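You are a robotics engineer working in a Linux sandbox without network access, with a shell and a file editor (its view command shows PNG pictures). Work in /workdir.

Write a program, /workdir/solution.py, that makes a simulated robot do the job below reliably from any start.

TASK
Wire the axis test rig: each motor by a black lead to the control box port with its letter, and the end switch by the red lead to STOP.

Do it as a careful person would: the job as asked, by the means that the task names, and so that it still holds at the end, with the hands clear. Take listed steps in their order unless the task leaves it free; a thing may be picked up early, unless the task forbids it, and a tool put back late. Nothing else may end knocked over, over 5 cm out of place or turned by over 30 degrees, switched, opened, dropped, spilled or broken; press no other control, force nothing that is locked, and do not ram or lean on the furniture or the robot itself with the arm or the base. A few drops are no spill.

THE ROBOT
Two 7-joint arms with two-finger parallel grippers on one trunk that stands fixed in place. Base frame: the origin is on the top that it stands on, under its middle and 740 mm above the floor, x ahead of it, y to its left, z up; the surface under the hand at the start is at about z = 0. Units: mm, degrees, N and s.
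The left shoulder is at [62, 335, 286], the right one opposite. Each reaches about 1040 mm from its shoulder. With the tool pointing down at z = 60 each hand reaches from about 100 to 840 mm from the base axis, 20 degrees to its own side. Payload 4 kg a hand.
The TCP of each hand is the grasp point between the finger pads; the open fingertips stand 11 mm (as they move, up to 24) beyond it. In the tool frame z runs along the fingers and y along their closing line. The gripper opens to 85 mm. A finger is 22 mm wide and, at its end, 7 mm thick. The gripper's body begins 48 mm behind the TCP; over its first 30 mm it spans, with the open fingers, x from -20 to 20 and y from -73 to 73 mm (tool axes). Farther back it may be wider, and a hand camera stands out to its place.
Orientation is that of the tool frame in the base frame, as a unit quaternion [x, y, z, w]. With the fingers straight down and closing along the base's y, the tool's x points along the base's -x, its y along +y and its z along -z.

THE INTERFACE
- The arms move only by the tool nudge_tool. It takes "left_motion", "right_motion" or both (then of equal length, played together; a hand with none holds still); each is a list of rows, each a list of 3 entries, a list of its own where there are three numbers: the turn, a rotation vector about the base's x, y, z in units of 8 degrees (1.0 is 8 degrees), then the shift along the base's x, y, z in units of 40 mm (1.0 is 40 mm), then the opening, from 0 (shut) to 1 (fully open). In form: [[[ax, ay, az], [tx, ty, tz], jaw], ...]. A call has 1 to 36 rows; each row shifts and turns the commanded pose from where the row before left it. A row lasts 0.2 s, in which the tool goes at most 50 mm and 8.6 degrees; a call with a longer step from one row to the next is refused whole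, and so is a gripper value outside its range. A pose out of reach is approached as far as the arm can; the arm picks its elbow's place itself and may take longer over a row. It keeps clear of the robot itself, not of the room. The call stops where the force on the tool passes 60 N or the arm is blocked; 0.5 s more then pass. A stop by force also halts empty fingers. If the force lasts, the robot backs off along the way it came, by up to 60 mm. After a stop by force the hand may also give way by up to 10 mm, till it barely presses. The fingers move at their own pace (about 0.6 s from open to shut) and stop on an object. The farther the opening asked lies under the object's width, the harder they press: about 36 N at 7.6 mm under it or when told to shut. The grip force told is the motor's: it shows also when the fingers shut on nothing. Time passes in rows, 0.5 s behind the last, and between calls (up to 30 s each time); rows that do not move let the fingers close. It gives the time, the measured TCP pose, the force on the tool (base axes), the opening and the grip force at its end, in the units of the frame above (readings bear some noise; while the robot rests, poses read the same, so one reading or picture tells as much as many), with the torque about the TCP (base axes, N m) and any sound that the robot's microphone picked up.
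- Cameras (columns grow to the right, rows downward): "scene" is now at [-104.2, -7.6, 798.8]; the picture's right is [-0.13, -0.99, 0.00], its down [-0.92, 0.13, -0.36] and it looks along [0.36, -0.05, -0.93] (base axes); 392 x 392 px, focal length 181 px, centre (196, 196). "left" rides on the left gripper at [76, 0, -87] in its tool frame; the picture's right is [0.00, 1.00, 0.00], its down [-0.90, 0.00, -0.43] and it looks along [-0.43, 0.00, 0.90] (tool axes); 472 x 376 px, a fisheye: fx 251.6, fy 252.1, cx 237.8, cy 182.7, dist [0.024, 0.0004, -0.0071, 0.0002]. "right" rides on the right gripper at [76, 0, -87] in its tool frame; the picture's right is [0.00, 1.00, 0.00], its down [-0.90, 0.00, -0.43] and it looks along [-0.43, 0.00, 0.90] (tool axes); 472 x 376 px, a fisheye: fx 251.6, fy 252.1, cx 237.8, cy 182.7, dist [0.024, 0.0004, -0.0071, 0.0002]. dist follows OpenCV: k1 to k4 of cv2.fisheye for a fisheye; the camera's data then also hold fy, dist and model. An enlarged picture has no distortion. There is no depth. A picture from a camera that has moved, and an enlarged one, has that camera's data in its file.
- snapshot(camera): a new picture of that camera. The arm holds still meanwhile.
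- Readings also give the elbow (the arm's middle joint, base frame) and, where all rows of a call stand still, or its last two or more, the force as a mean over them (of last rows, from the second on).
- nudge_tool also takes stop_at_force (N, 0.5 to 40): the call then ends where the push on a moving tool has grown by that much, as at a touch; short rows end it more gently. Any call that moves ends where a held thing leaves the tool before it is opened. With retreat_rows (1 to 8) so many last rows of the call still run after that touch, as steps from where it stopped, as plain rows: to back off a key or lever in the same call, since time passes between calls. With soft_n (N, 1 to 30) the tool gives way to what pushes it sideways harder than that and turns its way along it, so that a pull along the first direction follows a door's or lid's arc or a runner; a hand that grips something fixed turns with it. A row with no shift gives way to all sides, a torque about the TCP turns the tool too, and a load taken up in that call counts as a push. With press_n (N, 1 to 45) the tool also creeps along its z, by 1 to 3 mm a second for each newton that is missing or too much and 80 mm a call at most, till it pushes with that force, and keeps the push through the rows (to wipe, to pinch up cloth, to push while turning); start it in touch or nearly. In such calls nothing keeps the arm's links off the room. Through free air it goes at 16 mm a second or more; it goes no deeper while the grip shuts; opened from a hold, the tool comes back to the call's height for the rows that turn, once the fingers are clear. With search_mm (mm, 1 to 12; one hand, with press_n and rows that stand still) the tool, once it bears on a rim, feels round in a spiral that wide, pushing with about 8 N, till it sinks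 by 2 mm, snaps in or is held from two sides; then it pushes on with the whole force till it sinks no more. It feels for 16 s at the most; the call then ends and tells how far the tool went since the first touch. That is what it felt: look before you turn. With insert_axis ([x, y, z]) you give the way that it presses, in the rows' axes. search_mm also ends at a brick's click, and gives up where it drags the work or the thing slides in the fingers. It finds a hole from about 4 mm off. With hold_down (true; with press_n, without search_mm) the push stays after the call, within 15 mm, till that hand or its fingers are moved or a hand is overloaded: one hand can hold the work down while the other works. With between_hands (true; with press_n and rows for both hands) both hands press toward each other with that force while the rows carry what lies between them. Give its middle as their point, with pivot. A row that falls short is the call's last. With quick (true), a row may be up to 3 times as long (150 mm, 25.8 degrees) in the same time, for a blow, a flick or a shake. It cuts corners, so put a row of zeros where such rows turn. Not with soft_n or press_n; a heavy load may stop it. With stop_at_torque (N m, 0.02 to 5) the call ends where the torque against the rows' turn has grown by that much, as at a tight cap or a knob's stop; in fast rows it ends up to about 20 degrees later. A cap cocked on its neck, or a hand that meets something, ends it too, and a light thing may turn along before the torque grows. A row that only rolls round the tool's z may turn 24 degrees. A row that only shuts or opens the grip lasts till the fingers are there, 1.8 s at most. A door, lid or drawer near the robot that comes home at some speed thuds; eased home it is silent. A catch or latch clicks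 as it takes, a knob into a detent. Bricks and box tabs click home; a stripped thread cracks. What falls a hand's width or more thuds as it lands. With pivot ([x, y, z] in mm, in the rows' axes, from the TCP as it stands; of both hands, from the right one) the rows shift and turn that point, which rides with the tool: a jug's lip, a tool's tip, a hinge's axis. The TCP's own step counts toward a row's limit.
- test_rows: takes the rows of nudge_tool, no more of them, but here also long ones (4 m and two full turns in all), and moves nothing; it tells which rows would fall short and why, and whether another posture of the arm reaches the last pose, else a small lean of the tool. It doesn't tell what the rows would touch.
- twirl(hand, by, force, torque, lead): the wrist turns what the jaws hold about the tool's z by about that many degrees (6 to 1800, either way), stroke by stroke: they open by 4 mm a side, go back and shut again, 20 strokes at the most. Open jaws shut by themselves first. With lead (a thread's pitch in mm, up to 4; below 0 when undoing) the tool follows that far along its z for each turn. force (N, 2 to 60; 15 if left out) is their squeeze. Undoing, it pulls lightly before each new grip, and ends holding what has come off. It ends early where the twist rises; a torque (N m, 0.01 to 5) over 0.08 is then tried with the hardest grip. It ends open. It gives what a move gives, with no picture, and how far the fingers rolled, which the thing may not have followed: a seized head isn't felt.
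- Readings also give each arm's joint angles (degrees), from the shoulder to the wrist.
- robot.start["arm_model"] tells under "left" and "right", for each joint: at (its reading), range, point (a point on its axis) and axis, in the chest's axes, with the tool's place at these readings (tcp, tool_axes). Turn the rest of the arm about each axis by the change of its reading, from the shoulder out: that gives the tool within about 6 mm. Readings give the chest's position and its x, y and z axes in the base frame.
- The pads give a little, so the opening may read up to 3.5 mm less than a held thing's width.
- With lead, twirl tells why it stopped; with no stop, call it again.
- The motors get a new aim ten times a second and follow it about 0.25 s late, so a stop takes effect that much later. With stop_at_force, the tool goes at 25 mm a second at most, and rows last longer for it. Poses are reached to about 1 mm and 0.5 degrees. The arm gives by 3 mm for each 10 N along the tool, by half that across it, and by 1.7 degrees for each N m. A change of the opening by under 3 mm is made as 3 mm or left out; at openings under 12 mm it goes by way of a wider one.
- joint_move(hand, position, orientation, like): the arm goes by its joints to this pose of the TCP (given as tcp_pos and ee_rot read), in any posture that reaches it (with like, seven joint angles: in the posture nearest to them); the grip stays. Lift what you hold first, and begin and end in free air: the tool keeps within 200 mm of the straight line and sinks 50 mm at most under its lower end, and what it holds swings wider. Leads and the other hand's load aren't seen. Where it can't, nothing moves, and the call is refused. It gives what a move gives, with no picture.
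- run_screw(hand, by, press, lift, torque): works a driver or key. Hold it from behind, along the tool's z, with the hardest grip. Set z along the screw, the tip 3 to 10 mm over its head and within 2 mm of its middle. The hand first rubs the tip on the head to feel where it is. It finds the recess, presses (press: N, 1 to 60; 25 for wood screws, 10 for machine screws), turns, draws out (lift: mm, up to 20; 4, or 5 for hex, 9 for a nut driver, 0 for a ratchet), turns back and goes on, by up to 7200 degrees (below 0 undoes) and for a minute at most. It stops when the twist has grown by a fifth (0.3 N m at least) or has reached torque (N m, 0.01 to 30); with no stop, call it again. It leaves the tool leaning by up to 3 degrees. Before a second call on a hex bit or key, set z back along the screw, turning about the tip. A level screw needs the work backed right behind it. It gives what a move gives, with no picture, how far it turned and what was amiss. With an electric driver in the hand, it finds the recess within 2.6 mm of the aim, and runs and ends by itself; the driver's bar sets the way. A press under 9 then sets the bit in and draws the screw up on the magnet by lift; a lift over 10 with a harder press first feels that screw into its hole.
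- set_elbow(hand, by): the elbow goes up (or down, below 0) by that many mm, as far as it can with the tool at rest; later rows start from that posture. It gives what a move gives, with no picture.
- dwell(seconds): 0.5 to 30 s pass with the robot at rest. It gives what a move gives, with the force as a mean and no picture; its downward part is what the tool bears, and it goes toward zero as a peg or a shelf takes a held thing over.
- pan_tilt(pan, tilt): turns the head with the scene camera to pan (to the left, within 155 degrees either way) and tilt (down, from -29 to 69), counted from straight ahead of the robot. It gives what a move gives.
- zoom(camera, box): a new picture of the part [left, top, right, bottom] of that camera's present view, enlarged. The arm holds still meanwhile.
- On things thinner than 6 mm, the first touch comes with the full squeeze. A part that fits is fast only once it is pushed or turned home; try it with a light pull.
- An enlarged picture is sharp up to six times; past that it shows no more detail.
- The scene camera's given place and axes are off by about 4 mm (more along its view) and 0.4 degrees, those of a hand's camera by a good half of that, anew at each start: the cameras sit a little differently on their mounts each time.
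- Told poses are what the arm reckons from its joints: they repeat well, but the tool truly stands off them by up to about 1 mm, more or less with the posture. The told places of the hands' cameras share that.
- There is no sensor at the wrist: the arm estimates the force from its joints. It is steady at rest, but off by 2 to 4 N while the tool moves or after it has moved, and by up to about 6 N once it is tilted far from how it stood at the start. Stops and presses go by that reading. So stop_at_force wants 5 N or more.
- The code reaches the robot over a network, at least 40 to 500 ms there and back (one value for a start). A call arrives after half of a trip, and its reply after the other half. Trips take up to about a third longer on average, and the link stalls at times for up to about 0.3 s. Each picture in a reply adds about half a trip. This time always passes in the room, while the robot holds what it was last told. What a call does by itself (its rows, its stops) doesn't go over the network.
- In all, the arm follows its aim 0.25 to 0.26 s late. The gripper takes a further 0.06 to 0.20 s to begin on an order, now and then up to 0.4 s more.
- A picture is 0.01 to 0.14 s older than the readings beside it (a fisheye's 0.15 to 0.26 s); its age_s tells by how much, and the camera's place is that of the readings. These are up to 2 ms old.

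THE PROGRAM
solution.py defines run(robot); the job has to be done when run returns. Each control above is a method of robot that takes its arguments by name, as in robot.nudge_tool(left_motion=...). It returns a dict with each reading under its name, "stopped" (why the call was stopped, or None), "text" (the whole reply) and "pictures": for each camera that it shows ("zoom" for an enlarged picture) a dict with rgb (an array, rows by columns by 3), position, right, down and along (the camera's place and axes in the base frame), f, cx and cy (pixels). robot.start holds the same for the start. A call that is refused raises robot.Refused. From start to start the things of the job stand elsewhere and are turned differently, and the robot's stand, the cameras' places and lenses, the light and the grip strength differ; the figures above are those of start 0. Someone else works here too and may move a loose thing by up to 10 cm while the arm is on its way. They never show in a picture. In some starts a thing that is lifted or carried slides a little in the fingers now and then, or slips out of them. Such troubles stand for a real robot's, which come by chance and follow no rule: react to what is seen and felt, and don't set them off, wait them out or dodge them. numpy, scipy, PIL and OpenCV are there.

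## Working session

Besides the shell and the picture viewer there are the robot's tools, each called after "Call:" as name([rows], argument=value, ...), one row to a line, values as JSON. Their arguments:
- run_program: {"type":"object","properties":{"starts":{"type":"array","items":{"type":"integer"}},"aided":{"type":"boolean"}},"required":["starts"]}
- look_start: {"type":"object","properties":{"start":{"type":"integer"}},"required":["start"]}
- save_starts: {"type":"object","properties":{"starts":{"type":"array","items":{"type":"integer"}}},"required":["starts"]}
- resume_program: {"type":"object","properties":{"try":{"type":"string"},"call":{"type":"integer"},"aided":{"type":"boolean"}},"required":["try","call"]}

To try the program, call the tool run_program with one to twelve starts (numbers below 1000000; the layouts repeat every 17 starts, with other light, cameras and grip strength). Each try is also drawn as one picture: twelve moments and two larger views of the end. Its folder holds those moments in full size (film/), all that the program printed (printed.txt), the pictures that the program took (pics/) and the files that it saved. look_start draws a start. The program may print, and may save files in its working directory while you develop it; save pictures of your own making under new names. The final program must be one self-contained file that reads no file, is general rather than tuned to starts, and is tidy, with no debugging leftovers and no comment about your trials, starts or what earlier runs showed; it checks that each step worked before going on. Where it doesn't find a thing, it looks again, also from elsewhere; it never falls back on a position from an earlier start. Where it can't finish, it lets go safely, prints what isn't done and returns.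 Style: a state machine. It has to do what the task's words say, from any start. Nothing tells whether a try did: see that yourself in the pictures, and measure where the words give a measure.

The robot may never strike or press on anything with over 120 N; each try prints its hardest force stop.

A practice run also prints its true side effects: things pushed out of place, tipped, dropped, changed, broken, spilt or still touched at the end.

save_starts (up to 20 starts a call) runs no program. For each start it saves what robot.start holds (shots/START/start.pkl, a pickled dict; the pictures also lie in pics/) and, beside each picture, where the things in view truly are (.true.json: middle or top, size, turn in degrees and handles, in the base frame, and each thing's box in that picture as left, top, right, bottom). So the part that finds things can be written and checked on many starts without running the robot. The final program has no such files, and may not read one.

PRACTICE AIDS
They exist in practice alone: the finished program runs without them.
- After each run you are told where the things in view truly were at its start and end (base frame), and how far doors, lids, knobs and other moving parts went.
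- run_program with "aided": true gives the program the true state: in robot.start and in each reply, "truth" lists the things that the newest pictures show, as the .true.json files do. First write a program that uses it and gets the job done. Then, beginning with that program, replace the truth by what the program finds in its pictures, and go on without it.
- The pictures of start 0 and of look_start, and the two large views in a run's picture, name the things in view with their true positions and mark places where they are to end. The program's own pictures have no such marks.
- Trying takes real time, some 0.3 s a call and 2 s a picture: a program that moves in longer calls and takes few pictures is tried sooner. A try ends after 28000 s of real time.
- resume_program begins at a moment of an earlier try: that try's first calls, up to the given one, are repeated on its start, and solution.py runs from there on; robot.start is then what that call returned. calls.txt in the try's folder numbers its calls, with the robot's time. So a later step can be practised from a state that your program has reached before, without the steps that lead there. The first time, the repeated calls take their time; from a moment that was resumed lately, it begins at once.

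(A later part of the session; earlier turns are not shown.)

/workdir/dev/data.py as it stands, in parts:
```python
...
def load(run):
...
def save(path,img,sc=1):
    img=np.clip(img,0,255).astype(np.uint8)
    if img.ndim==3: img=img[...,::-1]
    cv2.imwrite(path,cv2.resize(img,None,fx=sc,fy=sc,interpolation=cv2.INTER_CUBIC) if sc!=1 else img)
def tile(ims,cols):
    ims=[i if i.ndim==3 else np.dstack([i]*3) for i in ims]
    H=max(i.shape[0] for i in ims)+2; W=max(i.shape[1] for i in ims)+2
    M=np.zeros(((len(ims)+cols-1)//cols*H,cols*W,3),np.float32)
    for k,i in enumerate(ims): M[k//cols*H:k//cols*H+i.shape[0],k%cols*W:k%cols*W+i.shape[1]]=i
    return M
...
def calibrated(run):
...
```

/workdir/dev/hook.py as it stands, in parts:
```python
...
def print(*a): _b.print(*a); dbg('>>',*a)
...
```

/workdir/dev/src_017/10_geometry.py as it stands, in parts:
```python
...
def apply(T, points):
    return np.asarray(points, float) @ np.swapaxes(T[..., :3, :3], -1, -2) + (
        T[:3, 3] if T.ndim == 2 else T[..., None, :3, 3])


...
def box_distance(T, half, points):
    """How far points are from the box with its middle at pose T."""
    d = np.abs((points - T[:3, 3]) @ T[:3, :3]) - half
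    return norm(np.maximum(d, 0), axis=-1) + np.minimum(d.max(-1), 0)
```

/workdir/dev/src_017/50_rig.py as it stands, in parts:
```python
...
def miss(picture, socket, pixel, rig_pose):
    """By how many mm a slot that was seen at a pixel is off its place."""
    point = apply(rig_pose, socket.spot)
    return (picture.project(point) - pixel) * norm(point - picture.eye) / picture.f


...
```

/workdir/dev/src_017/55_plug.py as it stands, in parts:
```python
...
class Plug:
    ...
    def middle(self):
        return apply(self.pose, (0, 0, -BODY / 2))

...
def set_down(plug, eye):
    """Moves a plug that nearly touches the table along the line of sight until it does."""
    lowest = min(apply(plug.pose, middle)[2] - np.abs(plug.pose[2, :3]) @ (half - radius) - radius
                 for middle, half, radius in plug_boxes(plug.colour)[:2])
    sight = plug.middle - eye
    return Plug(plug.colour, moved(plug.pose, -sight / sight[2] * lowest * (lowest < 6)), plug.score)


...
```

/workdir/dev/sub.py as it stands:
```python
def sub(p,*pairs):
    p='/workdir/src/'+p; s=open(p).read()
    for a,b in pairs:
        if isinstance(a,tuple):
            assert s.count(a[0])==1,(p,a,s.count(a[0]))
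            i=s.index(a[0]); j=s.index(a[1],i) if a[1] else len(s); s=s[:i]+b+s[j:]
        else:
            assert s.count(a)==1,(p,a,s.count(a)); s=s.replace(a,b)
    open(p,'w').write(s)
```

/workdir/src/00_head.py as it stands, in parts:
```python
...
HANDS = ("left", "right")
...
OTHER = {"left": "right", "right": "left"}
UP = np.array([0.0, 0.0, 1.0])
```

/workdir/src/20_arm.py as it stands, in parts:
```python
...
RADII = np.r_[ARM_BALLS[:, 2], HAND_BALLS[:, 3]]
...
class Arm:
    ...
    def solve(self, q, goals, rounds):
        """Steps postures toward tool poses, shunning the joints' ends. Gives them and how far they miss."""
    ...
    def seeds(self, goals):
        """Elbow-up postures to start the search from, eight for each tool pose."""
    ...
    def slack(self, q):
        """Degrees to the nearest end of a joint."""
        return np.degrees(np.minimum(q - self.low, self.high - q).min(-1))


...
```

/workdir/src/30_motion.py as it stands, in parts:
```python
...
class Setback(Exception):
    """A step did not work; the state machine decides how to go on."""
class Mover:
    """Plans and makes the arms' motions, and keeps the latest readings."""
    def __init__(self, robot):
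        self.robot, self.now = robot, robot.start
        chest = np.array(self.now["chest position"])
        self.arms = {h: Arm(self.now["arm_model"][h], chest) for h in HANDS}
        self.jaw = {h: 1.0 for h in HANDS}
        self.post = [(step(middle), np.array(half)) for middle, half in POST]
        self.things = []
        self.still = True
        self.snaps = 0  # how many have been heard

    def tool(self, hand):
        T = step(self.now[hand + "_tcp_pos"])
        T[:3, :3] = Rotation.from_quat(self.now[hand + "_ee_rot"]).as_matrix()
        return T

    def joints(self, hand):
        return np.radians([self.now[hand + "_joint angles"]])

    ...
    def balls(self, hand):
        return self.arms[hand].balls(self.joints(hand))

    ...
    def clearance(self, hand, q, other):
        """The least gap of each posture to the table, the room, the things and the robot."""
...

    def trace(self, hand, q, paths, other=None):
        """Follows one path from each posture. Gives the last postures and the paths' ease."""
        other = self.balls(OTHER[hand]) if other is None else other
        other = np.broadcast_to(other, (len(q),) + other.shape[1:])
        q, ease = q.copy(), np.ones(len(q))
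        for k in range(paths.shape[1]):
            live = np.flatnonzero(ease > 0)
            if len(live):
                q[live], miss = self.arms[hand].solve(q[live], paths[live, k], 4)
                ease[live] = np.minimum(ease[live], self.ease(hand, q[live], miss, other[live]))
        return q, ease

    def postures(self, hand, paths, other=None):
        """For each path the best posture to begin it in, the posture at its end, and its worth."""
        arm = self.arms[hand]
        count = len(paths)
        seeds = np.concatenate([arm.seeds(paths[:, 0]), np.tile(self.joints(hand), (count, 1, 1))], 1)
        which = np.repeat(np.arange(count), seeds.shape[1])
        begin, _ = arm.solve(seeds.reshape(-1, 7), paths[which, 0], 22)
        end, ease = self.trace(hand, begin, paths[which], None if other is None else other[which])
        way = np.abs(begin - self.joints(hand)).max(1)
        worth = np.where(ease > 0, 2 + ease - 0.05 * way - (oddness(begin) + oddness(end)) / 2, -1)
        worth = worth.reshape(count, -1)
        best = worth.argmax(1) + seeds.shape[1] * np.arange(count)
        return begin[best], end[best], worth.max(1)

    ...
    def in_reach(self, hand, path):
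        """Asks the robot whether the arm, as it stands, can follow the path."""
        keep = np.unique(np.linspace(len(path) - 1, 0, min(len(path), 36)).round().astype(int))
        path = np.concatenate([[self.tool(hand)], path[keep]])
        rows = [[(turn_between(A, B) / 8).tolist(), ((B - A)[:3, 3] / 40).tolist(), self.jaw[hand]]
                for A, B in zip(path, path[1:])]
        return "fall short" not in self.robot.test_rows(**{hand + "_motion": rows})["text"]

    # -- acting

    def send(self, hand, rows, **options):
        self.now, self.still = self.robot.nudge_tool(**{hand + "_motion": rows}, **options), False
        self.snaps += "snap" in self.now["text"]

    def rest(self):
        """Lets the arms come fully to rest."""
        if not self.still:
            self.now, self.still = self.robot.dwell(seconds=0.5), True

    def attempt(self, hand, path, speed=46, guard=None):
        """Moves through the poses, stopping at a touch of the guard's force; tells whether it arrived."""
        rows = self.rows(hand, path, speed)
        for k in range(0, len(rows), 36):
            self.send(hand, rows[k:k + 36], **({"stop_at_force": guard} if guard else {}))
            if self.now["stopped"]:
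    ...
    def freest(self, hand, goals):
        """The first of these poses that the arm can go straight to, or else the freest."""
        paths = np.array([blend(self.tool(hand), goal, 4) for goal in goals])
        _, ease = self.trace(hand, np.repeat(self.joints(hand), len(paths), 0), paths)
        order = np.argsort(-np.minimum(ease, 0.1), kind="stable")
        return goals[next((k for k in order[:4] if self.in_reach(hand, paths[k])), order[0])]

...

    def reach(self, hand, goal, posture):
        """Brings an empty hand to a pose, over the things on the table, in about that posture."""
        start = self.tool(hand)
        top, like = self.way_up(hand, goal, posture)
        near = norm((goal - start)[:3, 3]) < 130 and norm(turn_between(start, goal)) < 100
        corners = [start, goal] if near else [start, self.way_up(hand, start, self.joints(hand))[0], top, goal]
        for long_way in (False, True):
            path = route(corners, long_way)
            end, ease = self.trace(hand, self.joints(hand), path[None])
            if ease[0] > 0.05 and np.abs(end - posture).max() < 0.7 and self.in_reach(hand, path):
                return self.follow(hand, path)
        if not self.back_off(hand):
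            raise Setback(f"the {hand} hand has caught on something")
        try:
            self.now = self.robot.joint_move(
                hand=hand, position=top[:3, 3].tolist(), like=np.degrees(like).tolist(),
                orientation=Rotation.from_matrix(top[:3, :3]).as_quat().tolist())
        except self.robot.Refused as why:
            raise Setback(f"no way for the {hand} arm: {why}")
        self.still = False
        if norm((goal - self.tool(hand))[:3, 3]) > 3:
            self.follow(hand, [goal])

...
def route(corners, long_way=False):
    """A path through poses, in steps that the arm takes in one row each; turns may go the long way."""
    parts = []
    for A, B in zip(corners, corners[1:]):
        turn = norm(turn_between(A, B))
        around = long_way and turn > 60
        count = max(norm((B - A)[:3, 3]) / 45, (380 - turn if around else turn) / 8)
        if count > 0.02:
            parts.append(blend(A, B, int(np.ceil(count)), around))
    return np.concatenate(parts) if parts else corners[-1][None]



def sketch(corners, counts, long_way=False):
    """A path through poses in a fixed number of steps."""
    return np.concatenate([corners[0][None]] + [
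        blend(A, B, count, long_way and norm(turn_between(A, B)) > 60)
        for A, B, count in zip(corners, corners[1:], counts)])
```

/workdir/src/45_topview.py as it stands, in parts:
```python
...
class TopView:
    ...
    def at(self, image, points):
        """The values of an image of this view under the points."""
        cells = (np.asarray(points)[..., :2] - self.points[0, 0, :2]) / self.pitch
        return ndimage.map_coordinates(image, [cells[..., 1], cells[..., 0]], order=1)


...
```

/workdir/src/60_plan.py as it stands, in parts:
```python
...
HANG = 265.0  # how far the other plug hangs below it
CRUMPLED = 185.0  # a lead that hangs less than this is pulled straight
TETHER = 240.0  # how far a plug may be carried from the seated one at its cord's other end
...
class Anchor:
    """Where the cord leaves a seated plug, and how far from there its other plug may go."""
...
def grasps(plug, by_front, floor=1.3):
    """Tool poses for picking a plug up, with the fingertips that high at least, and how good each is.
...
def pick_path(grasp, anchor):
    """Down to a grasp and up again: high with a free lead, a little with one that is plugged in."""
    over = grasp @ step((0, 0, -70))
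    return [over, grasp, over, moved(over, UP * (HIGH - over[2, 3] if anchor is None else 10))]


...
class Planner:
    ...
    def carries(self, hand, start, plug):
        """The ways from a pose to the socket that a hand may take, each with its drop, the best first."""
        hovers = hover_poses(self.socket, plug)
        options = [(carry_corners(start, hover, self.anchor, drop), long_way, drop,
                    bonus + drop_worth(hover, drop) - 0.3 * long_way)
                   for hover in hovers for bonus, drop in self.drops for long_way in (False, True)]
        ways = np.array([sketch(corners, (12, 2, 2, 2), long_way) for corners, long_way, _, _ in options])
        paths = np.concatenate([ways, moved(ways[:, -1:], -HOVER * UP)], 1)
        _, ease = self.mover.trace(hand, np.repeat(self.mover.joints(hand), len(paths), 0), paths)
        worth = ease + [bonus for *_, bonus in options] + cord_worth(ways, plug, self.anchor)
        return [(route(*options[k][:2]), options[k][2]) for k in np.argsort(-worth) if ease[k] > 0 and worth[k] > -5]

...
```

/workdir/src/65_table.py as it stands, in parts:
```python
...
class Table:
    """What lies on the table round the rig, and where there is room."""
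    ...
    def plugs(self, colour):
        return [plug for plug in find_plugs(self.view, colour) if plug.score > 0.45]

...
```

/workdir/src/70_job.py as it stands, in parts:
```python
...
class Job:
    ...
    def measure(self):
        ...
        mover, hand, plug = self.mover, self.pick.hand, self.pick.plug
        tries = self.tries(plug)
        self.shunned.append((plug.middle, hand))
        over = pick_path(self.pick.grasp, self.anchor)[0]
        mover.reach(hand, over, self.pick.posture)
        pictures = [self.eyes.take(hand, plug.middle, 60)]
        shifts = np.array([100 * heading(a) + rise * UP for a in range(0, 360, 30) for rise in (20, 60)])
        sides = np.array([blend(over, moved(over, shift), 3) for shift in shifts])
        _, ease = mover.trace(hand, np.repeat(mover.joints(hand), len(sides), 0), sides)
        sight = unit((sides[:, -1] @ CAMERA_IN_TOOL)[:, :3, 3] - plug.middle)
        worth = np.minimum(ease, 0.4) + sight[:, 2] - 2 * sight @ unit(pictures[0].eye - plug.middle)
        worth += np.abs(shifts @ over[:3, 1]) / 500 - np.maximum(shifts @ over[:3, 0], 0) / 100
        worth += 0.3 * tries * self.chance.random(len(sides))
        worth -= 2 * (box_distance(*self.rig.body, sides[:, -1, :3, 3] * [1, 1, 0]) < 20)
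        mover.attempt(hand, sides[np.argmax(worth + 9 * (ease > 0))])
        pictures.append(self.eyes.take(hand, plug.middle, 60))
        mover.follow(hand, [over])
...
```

```bash
cd /workdir; for s in 13 16 4; do grep -h -E "FIT held|COVERED|does not go in|STATE release|slid too far|not to be made" runs/020_start$s/debug.txt | sed "s/FIT held //; s/'//g" | cut -c1-110 | head -32; echo; done
```

```text
(right, left) [ 2. 35. 46.] [-5.4 -0.1  6. ] [ 0.1  9.1 -1.3]
COVERED 11.613993060663798 -0.1575172272104622
>> hand_over: the plug has slid too far in the fingers
(right, left) [ 4.  7. 51.] [-2.1 -0.1  2.1] [ 0.8 44.9 -1.1]
COVERED 7.05737976297047 -0.7053510958613816
>> hand_over: the plug has slid too far in the fingers
(left, right) [-10.  36.  50.] [-4.9 -0.3  6.4] [ 0.5  9.3 -0.2]
COVERED 12.082545248294908 -0.16129663343910208
>> hand_over: the plug has slid too far in the fingers
(left, right) [-10.  26.  51.] [-3.6 -0.1  6.6] [-0.2 19.6  0.4]
COVERED 11.43839074715018 -0.1847696110610844
(left, right) [44. 51. 51.] [ 2.2 -0.3  1.1] [-1.2  5.6  3.1]
(left,) [57. 57. 56.] [-0.1  0.1 -0.1] [ 0.1 -0.  -0. ]
(left,) [64. 64. 63.] [ 0.2 -0.1  0.2] [ 0.1 -0.4 -0.1]
(left,) [64. 63. 62.] [-0.  -0.1  0. ] [ 0.  -0.3 -0.1]
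(left,) [66. 63. 63.] [0.2 0.2 0.1] [ 0.1  0.2 -0. ]
>> insert: the plug does not go in
(right, left) [-10.  35.  47.] [ 0.  -0.3 -1.7] [-0.9 41.2  0. ]
COVERED 5.002915280493292 -0.40950891024288105
(right, left) [35. 46. 57.] [-7.2  0.5 -0.9] [ -0.4 -14.1   1.9]
(right,) [67. 59. 58.] [-0. -0. -0.] [-0.   0.  -0.1]
(right,) [65. 56. 70.] [ 1.7 -0.3  2.6] [ -1.2 -20.   -1.1]
(right,) [34. 49. 60.] [ 4.4 -0.1 -0.4] [ 1.7 29.   0.2]
(right,) [43. 39. 44.] [-4.6  0.2 -3.2] [1.  4.9 0.3]
>> insert: the plug does not go in
(right, left) [-0. 39. 61.] [ 2.1 -0.3 -4.1] [ 1.1 40.1 -0.8]
COVERED 4.186846304955935 -0.6444277740127746
>> hand_over: the plug has slid too far in the fingers
(left, right) [78. 82. 80.] [-0.5 -0.1 -0.5] [-0.1  0.5  0.8]
COVERED 5.492500792887694 -0.0076566760790819565
(left, right) [75. 78. 76.] [0.1 0.3 0.1] [-0.2  0.2 -0.2]
(left,) [80. 70. 69.] [ 0.1 -0.   0. ] [ 0.  -0.2 -0. ]

(right, left) [-5. 50. 64.] [ 0.1 -0.8  0.9] [ 0.6 40.  -1.2]
COVERED 7.905204310338171 -0.6416580007960688
>> hand_over: the plug has slid too far in the fingers
(left, right) [ 7. 30. 64.] [-0.2 -0.8 -3.5] [-0.5 31.1  0.5]
COVERED 4.673107814387961 -0.7442711850312945
>> hand_over: the plug has slid too far in the fingers
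(right, left) [-1. 51. 52.] [ 0.6 -1.1 -8.2] [-0.2  4.4 -0.6]
COVERED -1.8910471363684938 -0.07551870714509766
>> hand_over: the plug has slid too far in the fingers
(left, right) [ 2. 49. 50.] [-5.8 -0.7 -0.2] [-0.3  8.6  0.7]
COVERED 5.5095052629411185 -0.14781489961502087
(left, right) [44. 52. 50.] [-1.  -0.8  0.2] [-0.6 -2.4  0.5]
(left,) [56. 57. 56.] [-1.4  0.9 -0.9] [ 0.2 -5.9 -0.9]
(left,) [64. 54. 52.] [-0.2 -0.1 -0.1] [-0.1  0.1  0. ]
(left,) [64. 54. 52.] [-0.1 -0.  -0. ] [-0.   0.1 -0. ]
(left,) [65. 54. 52.] [-0.1  0.  -0. ] [-0.  0. -0.]
>> insert: the plug does not go in
(right, left) [ 5. 52. 51.] [-3.2 -0.6  1.5] [ 1.8  7.7 -0.6]
COVERED 7.529097489008705 -0.13309600011303946
(right, left) [42. 53. 52.] [-0.7  1.3  1.4] [ 0.5 -3.1 -0.1]
(right,) [52. 49. 63.] [ 0.3 -0.6 -3.1] [ -4.4 -27.4  -0.3]
(right,) [47. 39. 56.] [0.3 0.9 0.9] [ 1.5 25.7  0.3]
(right,) [45. 47. 55.] [-2.1 -0.7 -1. ] [ -1.8 -26.1  -0.4]
(right,) [52. 43. 56.] [ 0.   0.5 -0.4] [ 2.  29.8 -1. ]
>> insert: the plug does not go in
(left, right) [48. 67. 67.] [-1.8 -0.9 -0.8] [-0.7  1.4  4.3]
COVERED 8.926793991967857 0.2695281381225941
(left, right) [52. 68. 68.] [ 2.2 -0.2  1.1] [-0.2  6.5 -2.1]
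(left,) [76. 69. 67.] [-0.1 -0.1 -0.1] [ 0.1  0.1 -0.1]
STATE release

(right, left) [ 3. 51. 52.] [-7.   0.   1.4] [0.9 6.5 0.8]
COVERED 6.99049016734656 -0.11553470534304584
(right, left) [49. 55. 54.] [-1.4  0.5  0.3] [ 0.9 -1.6 -0.8]
(right,) [58. 57. 55.] [ 0.1 -0.1  0.1] [-0.1 -0.1  0. ]
(right,) [57. 58. 57.] [-2.1 -0.4 -0.3] [-1.1 -5.9 -0.1]
(right,) [55. 53. 58.] [-3.5 -0.9 -4.9] [  3.3 -19.4  -2.5]
(right, left) [ 2.  6. 39.] [-4.6 -0.4  3.2] [ 1.1 20.6  0.3]
>> hand_over: the plug is not to be made out in the fingers
(right, left) [ 3. 42. 52.] [-4.9  0.5  0.4] [-1.1 21.8 -1.6]
COVERED 5.122760976162345 -0.22171702308023764
(right, left) [50. 55. 53.] [-0.5  0.3  0.9] [ 0.1 -1.   0.8]
(right,) [60. 54. 58.] [ 0.  -0.3  0. ] [-0.2 -0.1  0. ]
(right,) [61. 55. 56.] [-0.1 -0.3 -0.1] [-0.1  0.1 -0.1]
(right,) [64. 63. 62.] [-0.2 -0.  -0.1] [ 0.   0.2 -0. ]
(right,) [65. 62. 60.] [-0.2 -0.1 -0.1] [ 0.   0.2 -0. ]
>> insert: the plug does not go in
(right, left) [ 4. 47. 60.] [1.5 0.4 0.8] [ 0.  33.7 -0.4]
COVERED 6.984199192269077 -0.6778217386385499
>> hand_over: the plug has slid too far in the fingers
(left, right) [ 6. 40. 68.] [-1.2  0.2  0.5] [-0.5 32.6  1.3]
COVERED 5.725523333712552 -0.2694135966854559
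(left, right) [63. 76. 74.] [-0.7 -0.2 -0.4] [ 0.2  2.1 -0. ]
(left,) [83. 73. 71.] [ 0.  0. -0.] [-0.1  0.   0. ]
STATE release
(left, right) [37. 54. 57.] [ 1.8 -0.4  4.1] [ 1.7 16.9  0.2]
COVERED 11.322290922003189 -0.5563094722833842
(left, right) [59. 73. 71.] [-0.5  0.7 -0. ] [0.7 1.1 0.7]
COVERED 6.050519072391706 -0.019455786411358967
(left, right) [68. 73. 71.] [-0.3 -0.1  0.7] [-1.  -0.5 -0.6]
(left,) [81. 70. 68.] [ 0.1 -0.  -0. ] [ 0.   0.1 -0. ]
STATE release
(right, left) [13. 49. 48.] [-1.6  0.1 -2.2] [1.2 5.8 1.2]
```

```bash
cd /workdir; grep -l "heard: pop" runs/*/debug.txt; grep -h -B6 -A3 "heard: pop" runs/*/debug.txt | cut -c1-250; grep -h -i -E "pop|unplug|pulled" runs/*/printed.txt | head
```

```text
runs/020_start4/debug.txt
  #1260 nudge l  t3219.8 p[251.1, 27.1, 81.6] F[-0.7, 1.2, 11.5] w16.1 q[72, 31, 18, 116, -12, 40, -133] ['stops so far: 1, the hardest at 60 N']
  #1261 nudge l  t3221.0 p[251.1, 27.0, 81.7] F[-0.5, 0.0, 4.8] w16.1 q[72, 31, 18, 116, -12, 41, -133] ['stops so far: 1, the hardest at 60 N']
  #1262 nudge l {'stop_at_force': 9} t3225.1 p[248.2, 29.7, 118.6] F[1.0, 0.8, -1.0] w16.1 q[74, 26, 20, 114, -9, 48, -136] ['stops so far: 1, the hardest at 60 N']
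>> insert: the plug does not go in
STATE give_up
  #1263 test left every row is in reach
  #1264 nudge l {'stop_at_force': 9} t3252.4 p[489.8, 96.7, 108.5] F[-0.1, 0.4, -1.4] w16.1 q[-33, 58, -55, 109, -9, 25, 96] ['heard: pop', 'stops so far: 1, the hardest at 60 N']
  #1265 nudge l {'stop_at_force': 9} t3255.8 p[488.2, 65.2, 56.7] F[-1.4, 0.3, -1.4] w16.1 q[-28, 65, -52, 109, -7, 17, 97] ['stops so far: 1, the hardest at 60 N']
  #1266 nudge l {'stop_at_force': 7} t3257.7 p[490.3, 65.1, 32.7] F[-2.3, 3.0, 0.4] w16.1 q[-27, 68, -51, 108, -6, 16, 98] ['stops so far: 1, the hardest at 60 N']
  #1267 nudge l  t3259.2 p[490.3, 65.2, 32.9] F[-2.1, 3.1, 0.1] w27.9 q[-27, 68, -51, 108, -6, 16, 98] ['stops so far: 1, the hardest at 60 N']
```

```bash
cd /workdir; cat > /tmp/q.py <<'E'
exec(open('/workdir/dev/data.py').read())
start,log=pickle.load(open('runs/020_start4/log.pkl','rb'))
for n in (1250,1263,1277):
    t=[r['truth'] for name,k,r in log[:n] if not isinstance(r,str) and 'truth' in r][-1]
    print(n,[(x['name'],np.round(x['centre']).tolist()) for x in t if x['name'].endswith('plug')])
print(log[1263][2]['text'][-400:])
E
python /tmp/q.py; tail -c 1500 runs/020_start4/printed.txt; ls runs/020_start4/film
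```

```text
1250 [('motor plug', [250.0, 34.0, 102.0]), ('motor plug', [331.0, -17.0, 9.0]), ('motor plug', [333.0, -79.0, 8.0]), ('motor plug', [252.0, -63.0, 66.0]), ('motor plug', [246.0, -28.0, 67.0]), ('motor plug', [160.0, -29.0, 79.0]), ('switch plug', [360.0, 86.0, 6.0]), ('switch plug', [409.0, 108.0, 6.0])]
1263 [('motor plug', [248.0, 36.0, 102.0]), ('motor plug', [331.0, -17.0, 9.0]), ('motor plug', [333.0, -79.0, 8.0]), ('motor plug', [252.0, -63.0, 66.0]), ('motor plug', [246.0, -28.0, 67.0]), ('motor plug', [160.0, -29.0, 79.0]), ('switch plug', [360.0, 86.0, 6.0]), ('switch plug', [409.0, 108.0, 6.0])]
1277 [('motor plug', [489.0, 45.0, 13.0]), ('motor plug', [493.0, 196.0, 9.0]), ('motor plug', [333.0, -79.0, 7.0]), ('motor plug', [241.0, -48.0, 65.0]), ('motor plug', [252.0, -32.0, 72.0]), ('motor plug', [160.0, -29.0, 79.0]), ('switch plug', [360.0, 86.0, 6.0]), ('switch plug', [409.0, 108.0, 6.0]), ('orange terminal plug', [312.0, 716.0, 18.0])]
 -0.03]
right_gripper_width: 85.2
right_gripper_force: 0.1
right_joint angles: [-11.0, 6.9, 20.0, 93.1, -2.5, 80.3, -103.4]
right_elbow: [111.1, -346.0, 703.0]
left joints allow a turn about the tool's z of: [150.0, -320.0]
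chest position: [-0.0, 0.1, 285.7]
chest axes: [[1.0, 0.0, 0.0], [0.0, 1.0, 0.0], [0.0, 0.0, 1.0]]
head pan, tilt: [-16.0, 68.8]
heard: pop
stops so far: 1, the hardest at 60 N
insert: the right arm did not arrive (out of reach)
lay_down: there is no place that the right arm can get to
lay_down: there is no place that the right arm can get to
lay_down: there is no place that the right arm can get to
hand_over: the plug is not to be made out in the fingers
insert: the plug does not go in
hand_over: the plug has slid too far in the fingers
measure: the plug's outline is unclear
hand_over: the left arm did not arrive (out of reach)
insert: the plug does not go in
insert: the plug does not go in
Not done: 6 plugs are not in their sockets.
cpu 221.6 calls 1277
00_0s.png
01_59s.png
02_119s.png
03_281s.png
04_474s.png
05_746s.png
06_1024s.png
07_1270s.png
08_1567s.png
09_2145s.png
10_2648s.png
11_3285s.png
```

View /workdir/runs/020_start4/film.png

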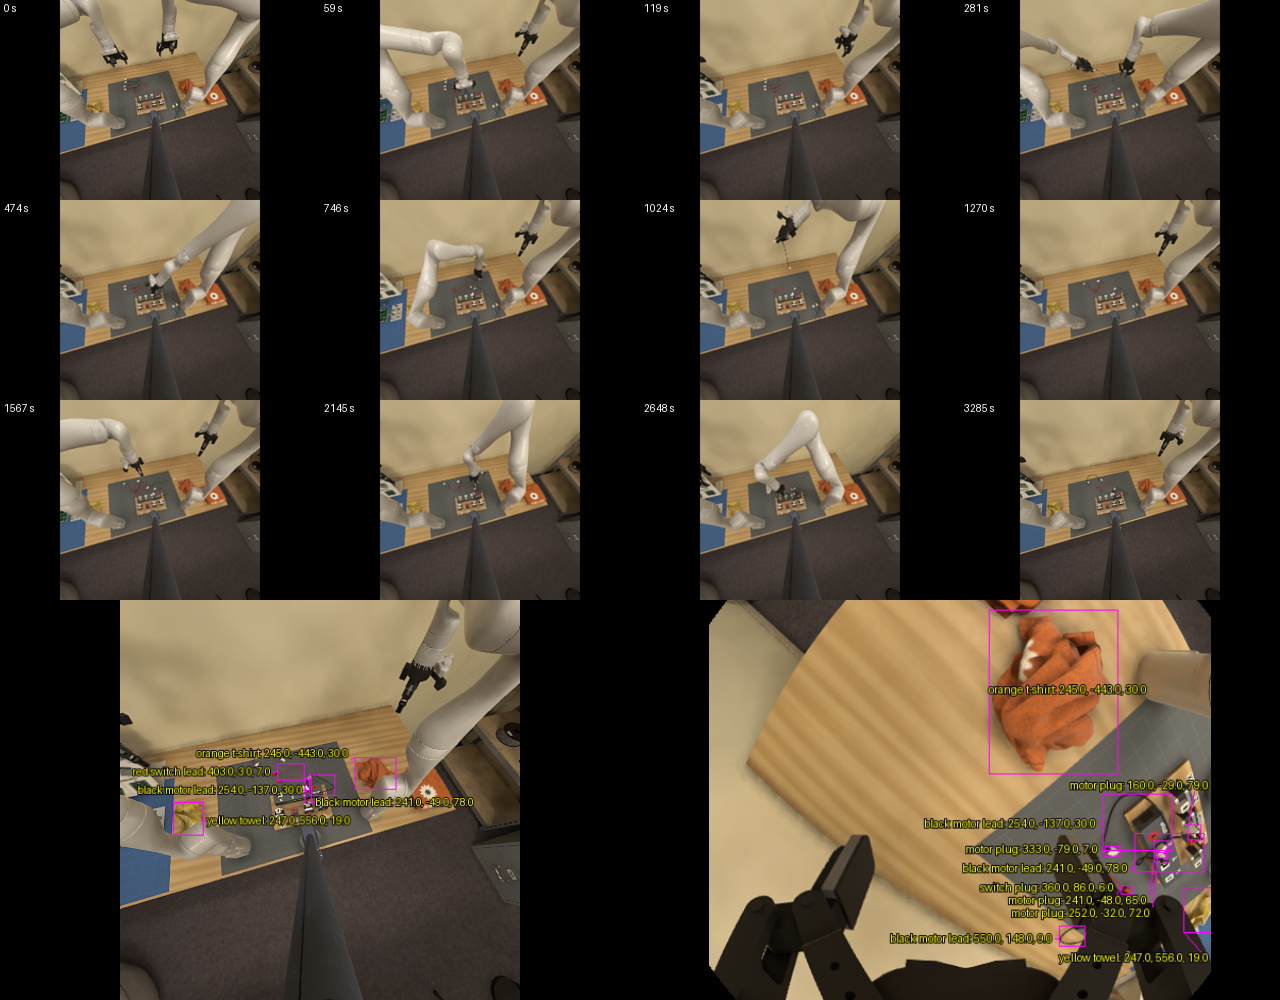

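```bash
cd /workdir; cat > /tmp/e.py <<'E'
exec(open('dev/sub.py').read())
sub('30_motion.py',
("        self.snaps = 0  # how many have been heard\n","        self.snaps = self.pops = 0  # how many plugs have been heard to go home, and to come out\n"),
(("    def trace(self, hand, q, paths, other=None):","    def postures("),'''    def trace(self, hand, q, paths, other=None, grace=0):
        """Follows one path from each posture, forgiving some want of room at its first steps.

        Gives the last postures and the paths' ease."""
        other = self.balls(OTHER[hand]) if other is None else other
        other = np.broadcast_to(other, (len(q),) + other.shape[1:])
        q, ease = q.copy(), np.ones(len(q))
        for k in range(paths.shape[1]):
            live = np.flatnonzero(ease > 0)
            if len(live):
                q[live], miss = self.arms[hand].solve(q[live], paths[live, k], 4)
                gone = norm((paths[live, k] - paths[live, 0])[:, :3, 3], axis=1)
                here = self.ease(hand, q[live], miss, other[live]) + grace * (miss < 5) * (gone < 120)
                ease[live] = np.minimum(ease[live], here)
        return q, ease

    def try_out(self, hand, paths):
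        """Traces paths from where the arm stands, be that a tight place."""
        q = self.joints(hand)
        grace = max(0, 0.15 - self.ease(hand, q, 0, self.balls(OTHER[hand]))[0])
        return self.trace(hand, np.repeat(q, len(paths), 0), paths, grace=grace)

'''),
('''        self.now, self.still = self.robot.nudge_tool(**{hand + "_motion": rows}, **options), False
        self.snaps += "snap" in self.now["text"]
''','''        self.note(self.robot.nudge_tool(**{hand + "_motion": rows}, **options))
'''),
('''    # -- acting

''','''    # -- acting

    def note(self, reply, still=False):
        self.now, self.still = reply, still
        heard = "".join(line for line in reply["text"].splitlines() if line.startswith("heard"))
        self.snaps += heard.count("snap")
        self.pops += heard.count("pop")

'''),
("            self.now, self.still = self.robot.dwell(seconds=0.5), True\n","            self.note(self.robot.dwell(seconds=0.5), still=True)\n"),
("        _, ease = self.trace(hand, np.repeat(self.joints(hand), len(paths), 0), paths)\n        order","        _, ease = self.try_out(hand, paths)\n        order"),
("self.trace(hand, self.joints(hand), path[None])","self.try_out(hand, path[None])"),
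(('''        try:
            self.now = self.robot.joint_move(''','''        if norm((goal - self.tool(hand))[:3, 3]) > 3'''),'''        self.swing(hand, top, like)
'''),
('''    def reach(self, hand, goal, posture):''','''    def swing(self, hand, goal, posture):
        """Goes to a pose by the arm's joints."""
        try:
            self.note(self.robot.joint_move(
                hand=hand, position=goal[:3, 3].tolist(), like=np.degrees(posture).tolist(),
                orientation=Rotation.from_matrix(goal[:3, :3]).as_quat().tolist()))
        except self.robot.Refused as why:
            raise Setback(f"no way for the {hand} arm: {why}")

    def reach(self, hand, goal, posture):'''),
("        _, ease = self.trace(hand, np.repeat(self.joints(hand), len(paths), 0), paths)\n        worth","        _, ease = self.try_out(hand, paths)\n        worth"),
('''else corners[-1][None]



''','''else corners[-1][None]


'''),
)
sub('60_plan.py',
("self.mover.trace(hand, np.repeat(self.mover.joints(hand), len(paths), 0), paths)","self.mover.try_out(hand, paths)"),
("CRUMPLED = 185.0","CRUMPLED = 170.0"),
)
sub('70_job.py',
("mover.trace(hand, np.repeat(mover.joints(hand), len(sides), 0), sides)","mover.try_out(hand, sides)"),
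)
E
python /tmp/e.py; grep -n "trace(" src/*.py; grep -h "every row\|fall short" runs/020_start*/debug.txt | grep -v "every row" | sed 's/.*fall short//' | grep -o "joint [0-9] at its end\|too near[a-z ]*\|out of reach\|the robot itself[a-z ]*" | sort | uniq -c
```

```text
src/30_motion.py:67:    def trace(self, hand, q, paths, other=None, grace=0):
src/30_motion.py:87:        return self.trace(hand, np.repeat(q, len(paths), 0), paths, grace=grace)
src/30_motion.py:96:        end, ease = self.trace(hand, begin, paths[which], None if other is None else other[which])
src/30_motion.py:175:        q, ease = self.trace(hand, np.tile(q, (len(tops), 1)), np.array([blend(T, top, 4) for top in tops]))
src/60_plan.py:162:            end, ease = self.mover.trace(hand, np.tile(q, (count, 1)), paths)
      9 joint 6 at its end
```

```bash
cd /workdir; awk '/^  #/{k=substr($1,2)+0} k>=858 && k<=945 && !/^  #/' runs/020_start16/debug.txt | cut -c1-330; cat > /tmp/q.py <<'E'
exec(open('/workdir/dev/data.py').read())
start,log=pickle.load(open('runs/020_start16/log.pkl','rb'))
for n in (830,868,905):
    t=[r['truth'] for name,k,r in log[:n] if not isinstance(r,str) and 'truth' in r][-1]
    print(n,[(x['name'][:1],np.round(x['centre']).tolist(),x.get('tilt')) for x in t if x['name'].endswith('plug')])
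E
python /tmp/q.py
```

```text
STATE survey
BOX (array([-2. , -1.3]), np.float64(-0.8113129155410346))
TARGET [ 36.  -19.   67.6] [(0, None)]
STATE choose
PLUGS [([373.0, 98.0], 0.95), ([498.0, -66.0], 0.94), ([538.0, 218.0], 0.93), ([469.0, -88.0], 0.88), ([499.0, 211.0], 0.85)]
PICK right [373.   98.5   5.5] 0.11613744502734324 True
STATE measure
FIT lying 0.9736842105263158 [ -0.8   0.4  -0.4   0.3  -0.2  -0.9  -0.5  -0.9   0.  366.2  88.    9.4]
STATE pick_up
FIT again 0.9113924050632911 [ 0.9 -0.3  1. ]
STATE lay_down
STATE survey
BOX (array([-2. , -1.3]), np.float64(-0.8113129155410346))
TARGET [ 36.  -19.   67.6] [(0, None)]
STATE choose
PLUGS [([498.0, -66.0], 0.94), ([499.0, 211.0], 0.9), ([538.0, 218.0], 0.9), ([469.0, -88.0], 0.88)]
STATE search
STATE choose
PLUGS [([499.0, -66.0], 0.91), ([499.0, 210.0], 0.86), ([340.0, 22.0], 0.81), ([469.0, -88.0], 0.81), ([540.0, 217.0], 0.67)]
>> choose: no white plug is to be had
STATE recover
STATE survey
830 [('m', [491.0, 45.0, 137.0], 59), ('m', [522.0, 6.0, 417.0], 43), ('m', [500.0, 210.0, 6.0], 90), ('m', [540.0, 216.0, 6.0], 90), ('m', [464.0, -88.0, 10.0], 90), ('m', [495.0, -67.0, 9.0], 90), ('s', [296.0, 375.0, 6.0], 90), ('s', [337.0, 376.0, 6.0], 90)]
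868 [('m', [373.0, 97.0, 10.0], 90), ('m', [269.0, 78.0, 67.0], 0), ('m', [500.0, 210.0, 6.0], 90), ('m', [540.0, 216.0, 6.0], 90), ('m', [464.0, -88.0, 10.0], 90), ('m', [495.0, -67.0, 9.0], 90), ('s', [296.0, 375.0, 6.0], 90), ('s', [337.0, 376.0, 6.0], 90), ('o', [312.0, 766.0, 18.0], 0)]
905 [('m', [339.0, 25.0, 11.0], 108), ('m', [269.0, 78.0, 67.0], 0), ('m', [500.0, 210.0, 6.0], 90), ('m', [540.0, 216.0, 6.0], 90), ('m', [464.0, -88.0, 10.0], 90), ('m', [495.0, -67.0, 9.0], 90), ('s', [296.0, 375.0, 6.0], 90), ('s', [337.0, 376.0, 6.0], 90), ('o', [312.0, 766.0, 18.0], 0)]
```

```bash
cd /workdir; cat >> dev/data.py <<'E'
class _R:
    class Refused(Exception): pass
    def __init__(s,start): s.start=start
    def test_rows(s,**k): return {'text':'every row is in reach'}
def mover_at(run,n):
    start,log=pickle.load(open(f'/workdir/runs/{run}/log.pkl','rb'))
    m=Mover(_R(start)); m.now=[start,*[r for name,k,r in log[:n] if not isinstance(r,str) and 'left_tcp_pos' in r]][-1]
    truth=[start.get('truth'),*[r['truth'] for name,k,r in log[:n] if not isinstance(r,str) and 'truth' in r]][-1]
    return m,truth
E
cat > /tmp/q.py <<'E'
exec(open('/workdir/dev/data.py').read())
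run='020_start16'
start,pics,fixes,rig,ok=calibrated(run)
m,truth=mover_at(run,943); m.things=[rig.body]
print(rig.pose)
P=[p for p in pics if 907<p.n<=943]
tb=Table(P,rig,m); pl=[p for p in tb.plugs('white') if norm(p.middle[:2]-[340,22])<10][0]; print(pl.pose,pl.score)
pl=set_down(pl,pl.middle+UP)
anchor=Anchor(apply(rig.at(rig.ports[2]),39*UP),240); print(anchor)
for h in HANDS:
  for bf in (True,False):
    poses,bonus=grasps(pl,bf)
    paths=np.array([sketch(pick_path(T,anchor),(1,1,4)) for T in poses])
    b,_,w=m.postures(h,paths); print(h,bf,(w>0).sum(),len(w),w.max())
save('dev/a.png',tb.view.rgb[200:600,200:550],2)
E
python /tmp/q.py
```

```text
[[  0.28   0.96   0.   195.57]
 [ -0.96   0.28   0.    87.81]
 [  0.     0.     1.     1.11]
 [  0.     0.     0.     1.  ]]
[[  0.     0.98  -0.17 338.26]
 [  0.     0.17   0.98  31.85]
 [  1.     0.     0.     8.  ]
 [  0.     0.     0.     1.  ]] 0.8086838936204708
Anchor(point=array([268.27,  77.68,  96.11]), reach=240)
left True 0 15 -1.0
left False 0 126 -1.0
right True 0 15 -1.0
right False 0 126 -1.0
```

```bash
cd /workdir; cat >> /tmp/q.py <<'E'
h='right'; poses,bonus=grasps(pl,False); arm=m.arms[h]
for k in (0,21,3,24):
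    T=poses[k]; q,miss=arm.solve(arm.seeds(T[None])[0],np.tile(T,(8,1,1)),30); j=miss.argmin()
    b=arm.balls(q[j:j+1])[0]; print(k,T[:3,3],miss[j],arm.slack(q[j]),(box_distance(*rig.body,b)-RADII).round(), m.clearance(h,q[j:j+1],m.balls('left')))
print(box_distance(*rig.body,pl.middle))
E
python /tmp/q.py | tail -5
```

```text
0 [340.  22.  25.] 2.152977626423849e-13 40.64377745561095 [265. 299. 350. 402. 449. 392. 333. 275. 217.   3.  39. -26.   0.  46.  39.  96.  83.  39. 108. 167.] [-26.11]
21 [340.  22.  25.] 2.5480323048858805e-13 38.79901870509889 [262. 292. 339. 400. 466. 412. 353. 288. 217.   3. -26.  39.   0.  46.  39.  83.  92.  43. 108. 167.] [-26.11]
3 [339.53  24.65  26.54] 1.52188629696798e-13 50.73142691084243 [261. 277. 312. 365. 423. 377. 326. 270. 209.   4.  41. -26.   1.  44.  23.  83.  66.  49. 104. 162.] [-26.01]
24 [339.53  24.65  26.54] 1.0778089474868619e-13 50.70905685287612 [261. 277. 312. 366. 423. 378. 327. 270. 209.   4. -26.  41.   1.  44.  50.  93. 103.  33. 104. 162.] [-26.01]
25.357003422024448
```

View /workdir/dev/a.png

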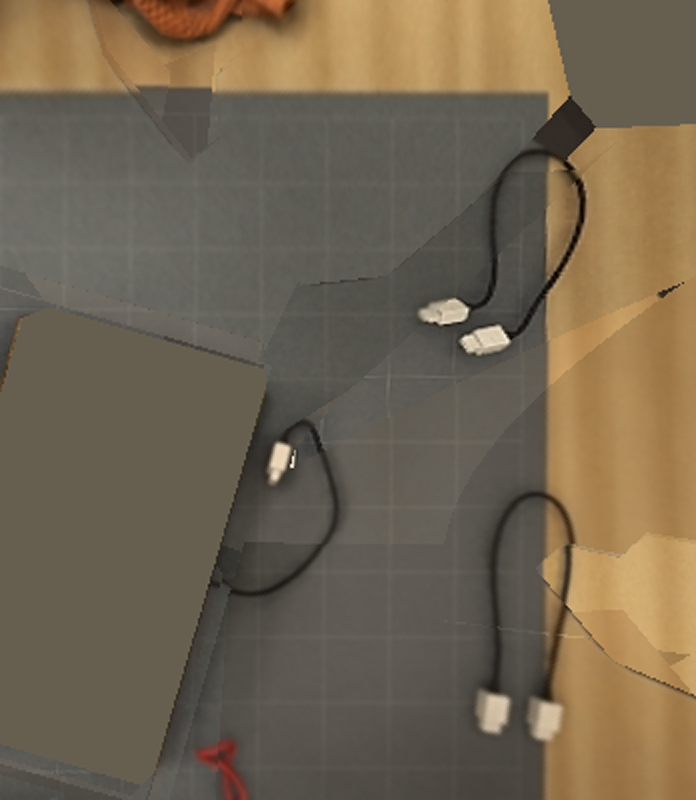

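```bash
cd /workdir; awk '/^  #/{k=substr($1,2)+0} k>=881 && k<=896' runs/020_start16/debug.txt | cut -c1-200; cat > /tmp/q.py <<'E'
exec(open('/workdir/dev/data.py').read())
for n in (887,890,891):
    m,t=mover_at('020_start16',n); print(m.tool('right')[:3].T)
E
python /tmp/q.py
```

```text
  #881 dwell r  t2203.8 p[339.1, 114.6, 92.4] F[0.2, 0.1, 1.8] w85.3 q[76, 45, 9, 87, 22, 54, -22] 
  #882 zoom right
FIT again 0.9113924050632911 [ 0.9 -0.3  1. ]
  #883 nudge r  t2206.2 p[339.1, 114.5, 92.3] F[-0.1, 0.2, 1.6] w20.7 q[76, 45, 9, 87, 22, 54, -22] 
  #884 nudge r {'stop_at_force': 9} t2209.1 p[358.5, 103.5, 44.9] F[-0.6, -0.1, 1.0] w20.7 q[74, 49, 9, 89, 22, 48, -22] 
  #885 nudge r {'stop_at_force': 9} t2210.7 p[364.4, 101.3, 28.7] F[-0.9, -0.8, 1.7] w20.7 q[73, 51, 9, 89, 23, 46, -22] 
  #886 nudge r  t2212.1 p[364.7, 100.8, 29.1] F[0.0, -0.4, 1.4] w11.2 q[73, 51, 9, 89, 23, 46, -22] 
  #887 nudge r {'stop_at_force': 9} t2216.1 p[338.2, 115.0, 102.6] F[0.4, -0.4, -0.2] w11.2 q[76, 44, 8, 86, 21, 56, -21] 
STATE lay_down
  #888 test right every row is in reach
  #889 nudge r {'stop_at_force': 9} t2226.6 p[412.4, 27.6, 54.3] F[-1.0, -0.1, 1.6] w11.2 q[49, 52, 29, 85, -45, 70, -120] 
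  #890 nudge r {'stop_at_force': 7} t2228.4 p[412.6, 27.6, 30.4] F[-0.7, -0.7, 1.4] w11.2 q[48, 55, 28, 85, -47, 68, -119] 
  #891 nudge r  t2229.9 p[412.8, 27.6, 31.4] F[-0.1, 0.3, 1.2] w27.9 q[48, 54, 28, 86, -47, 67, -118] 
  #892 test right every row is in reach
  #893 nudge r {'stop_at_force': 9} t2233.4 p[433.8, 14.9, 85.5] F[-0.7, -2.5, -0.4] w27.5 q[46, 51, 30, 81, -43, 74, -121] 
  #894 test right every row is in reach
  #895 nudge r {'stop_at_force': 6} t2241.7 p[433.3, 15.7, 265.9] F[0.1, -0.8, -1.2] w27.5 q[47, 39, 34, 67, -38, 96, -133] 
  #896 nudge r {'stop_at_force': 6} t2243.2 p[433.6, 15.0, 280.8] F[-1.0, -1.0, -1.1] w27.5 q[47, 39, 34, 65, -37, 98, -134] 
STATE survey
[[  0.47   0.88  -0.01]
 [  0.81  -0.43   0.4 ]
 [  0.35  -0.2   -0.92]
 [338.2  115.   102.6 ]]
[[ -0.47  -0.88  -0.01]
 [ -0.81   0.43   0.4 ]
 [ -0.35   0.2   -0.91]
 [412.6   27.6   30.4 ]]
[[ -0.47  -0.88  -0.01]
 [ -0.81   0.43   0.4 ]
 [ -0.35   0.2   -0.92]
 [412.8   27.6   31.4 ]]
```

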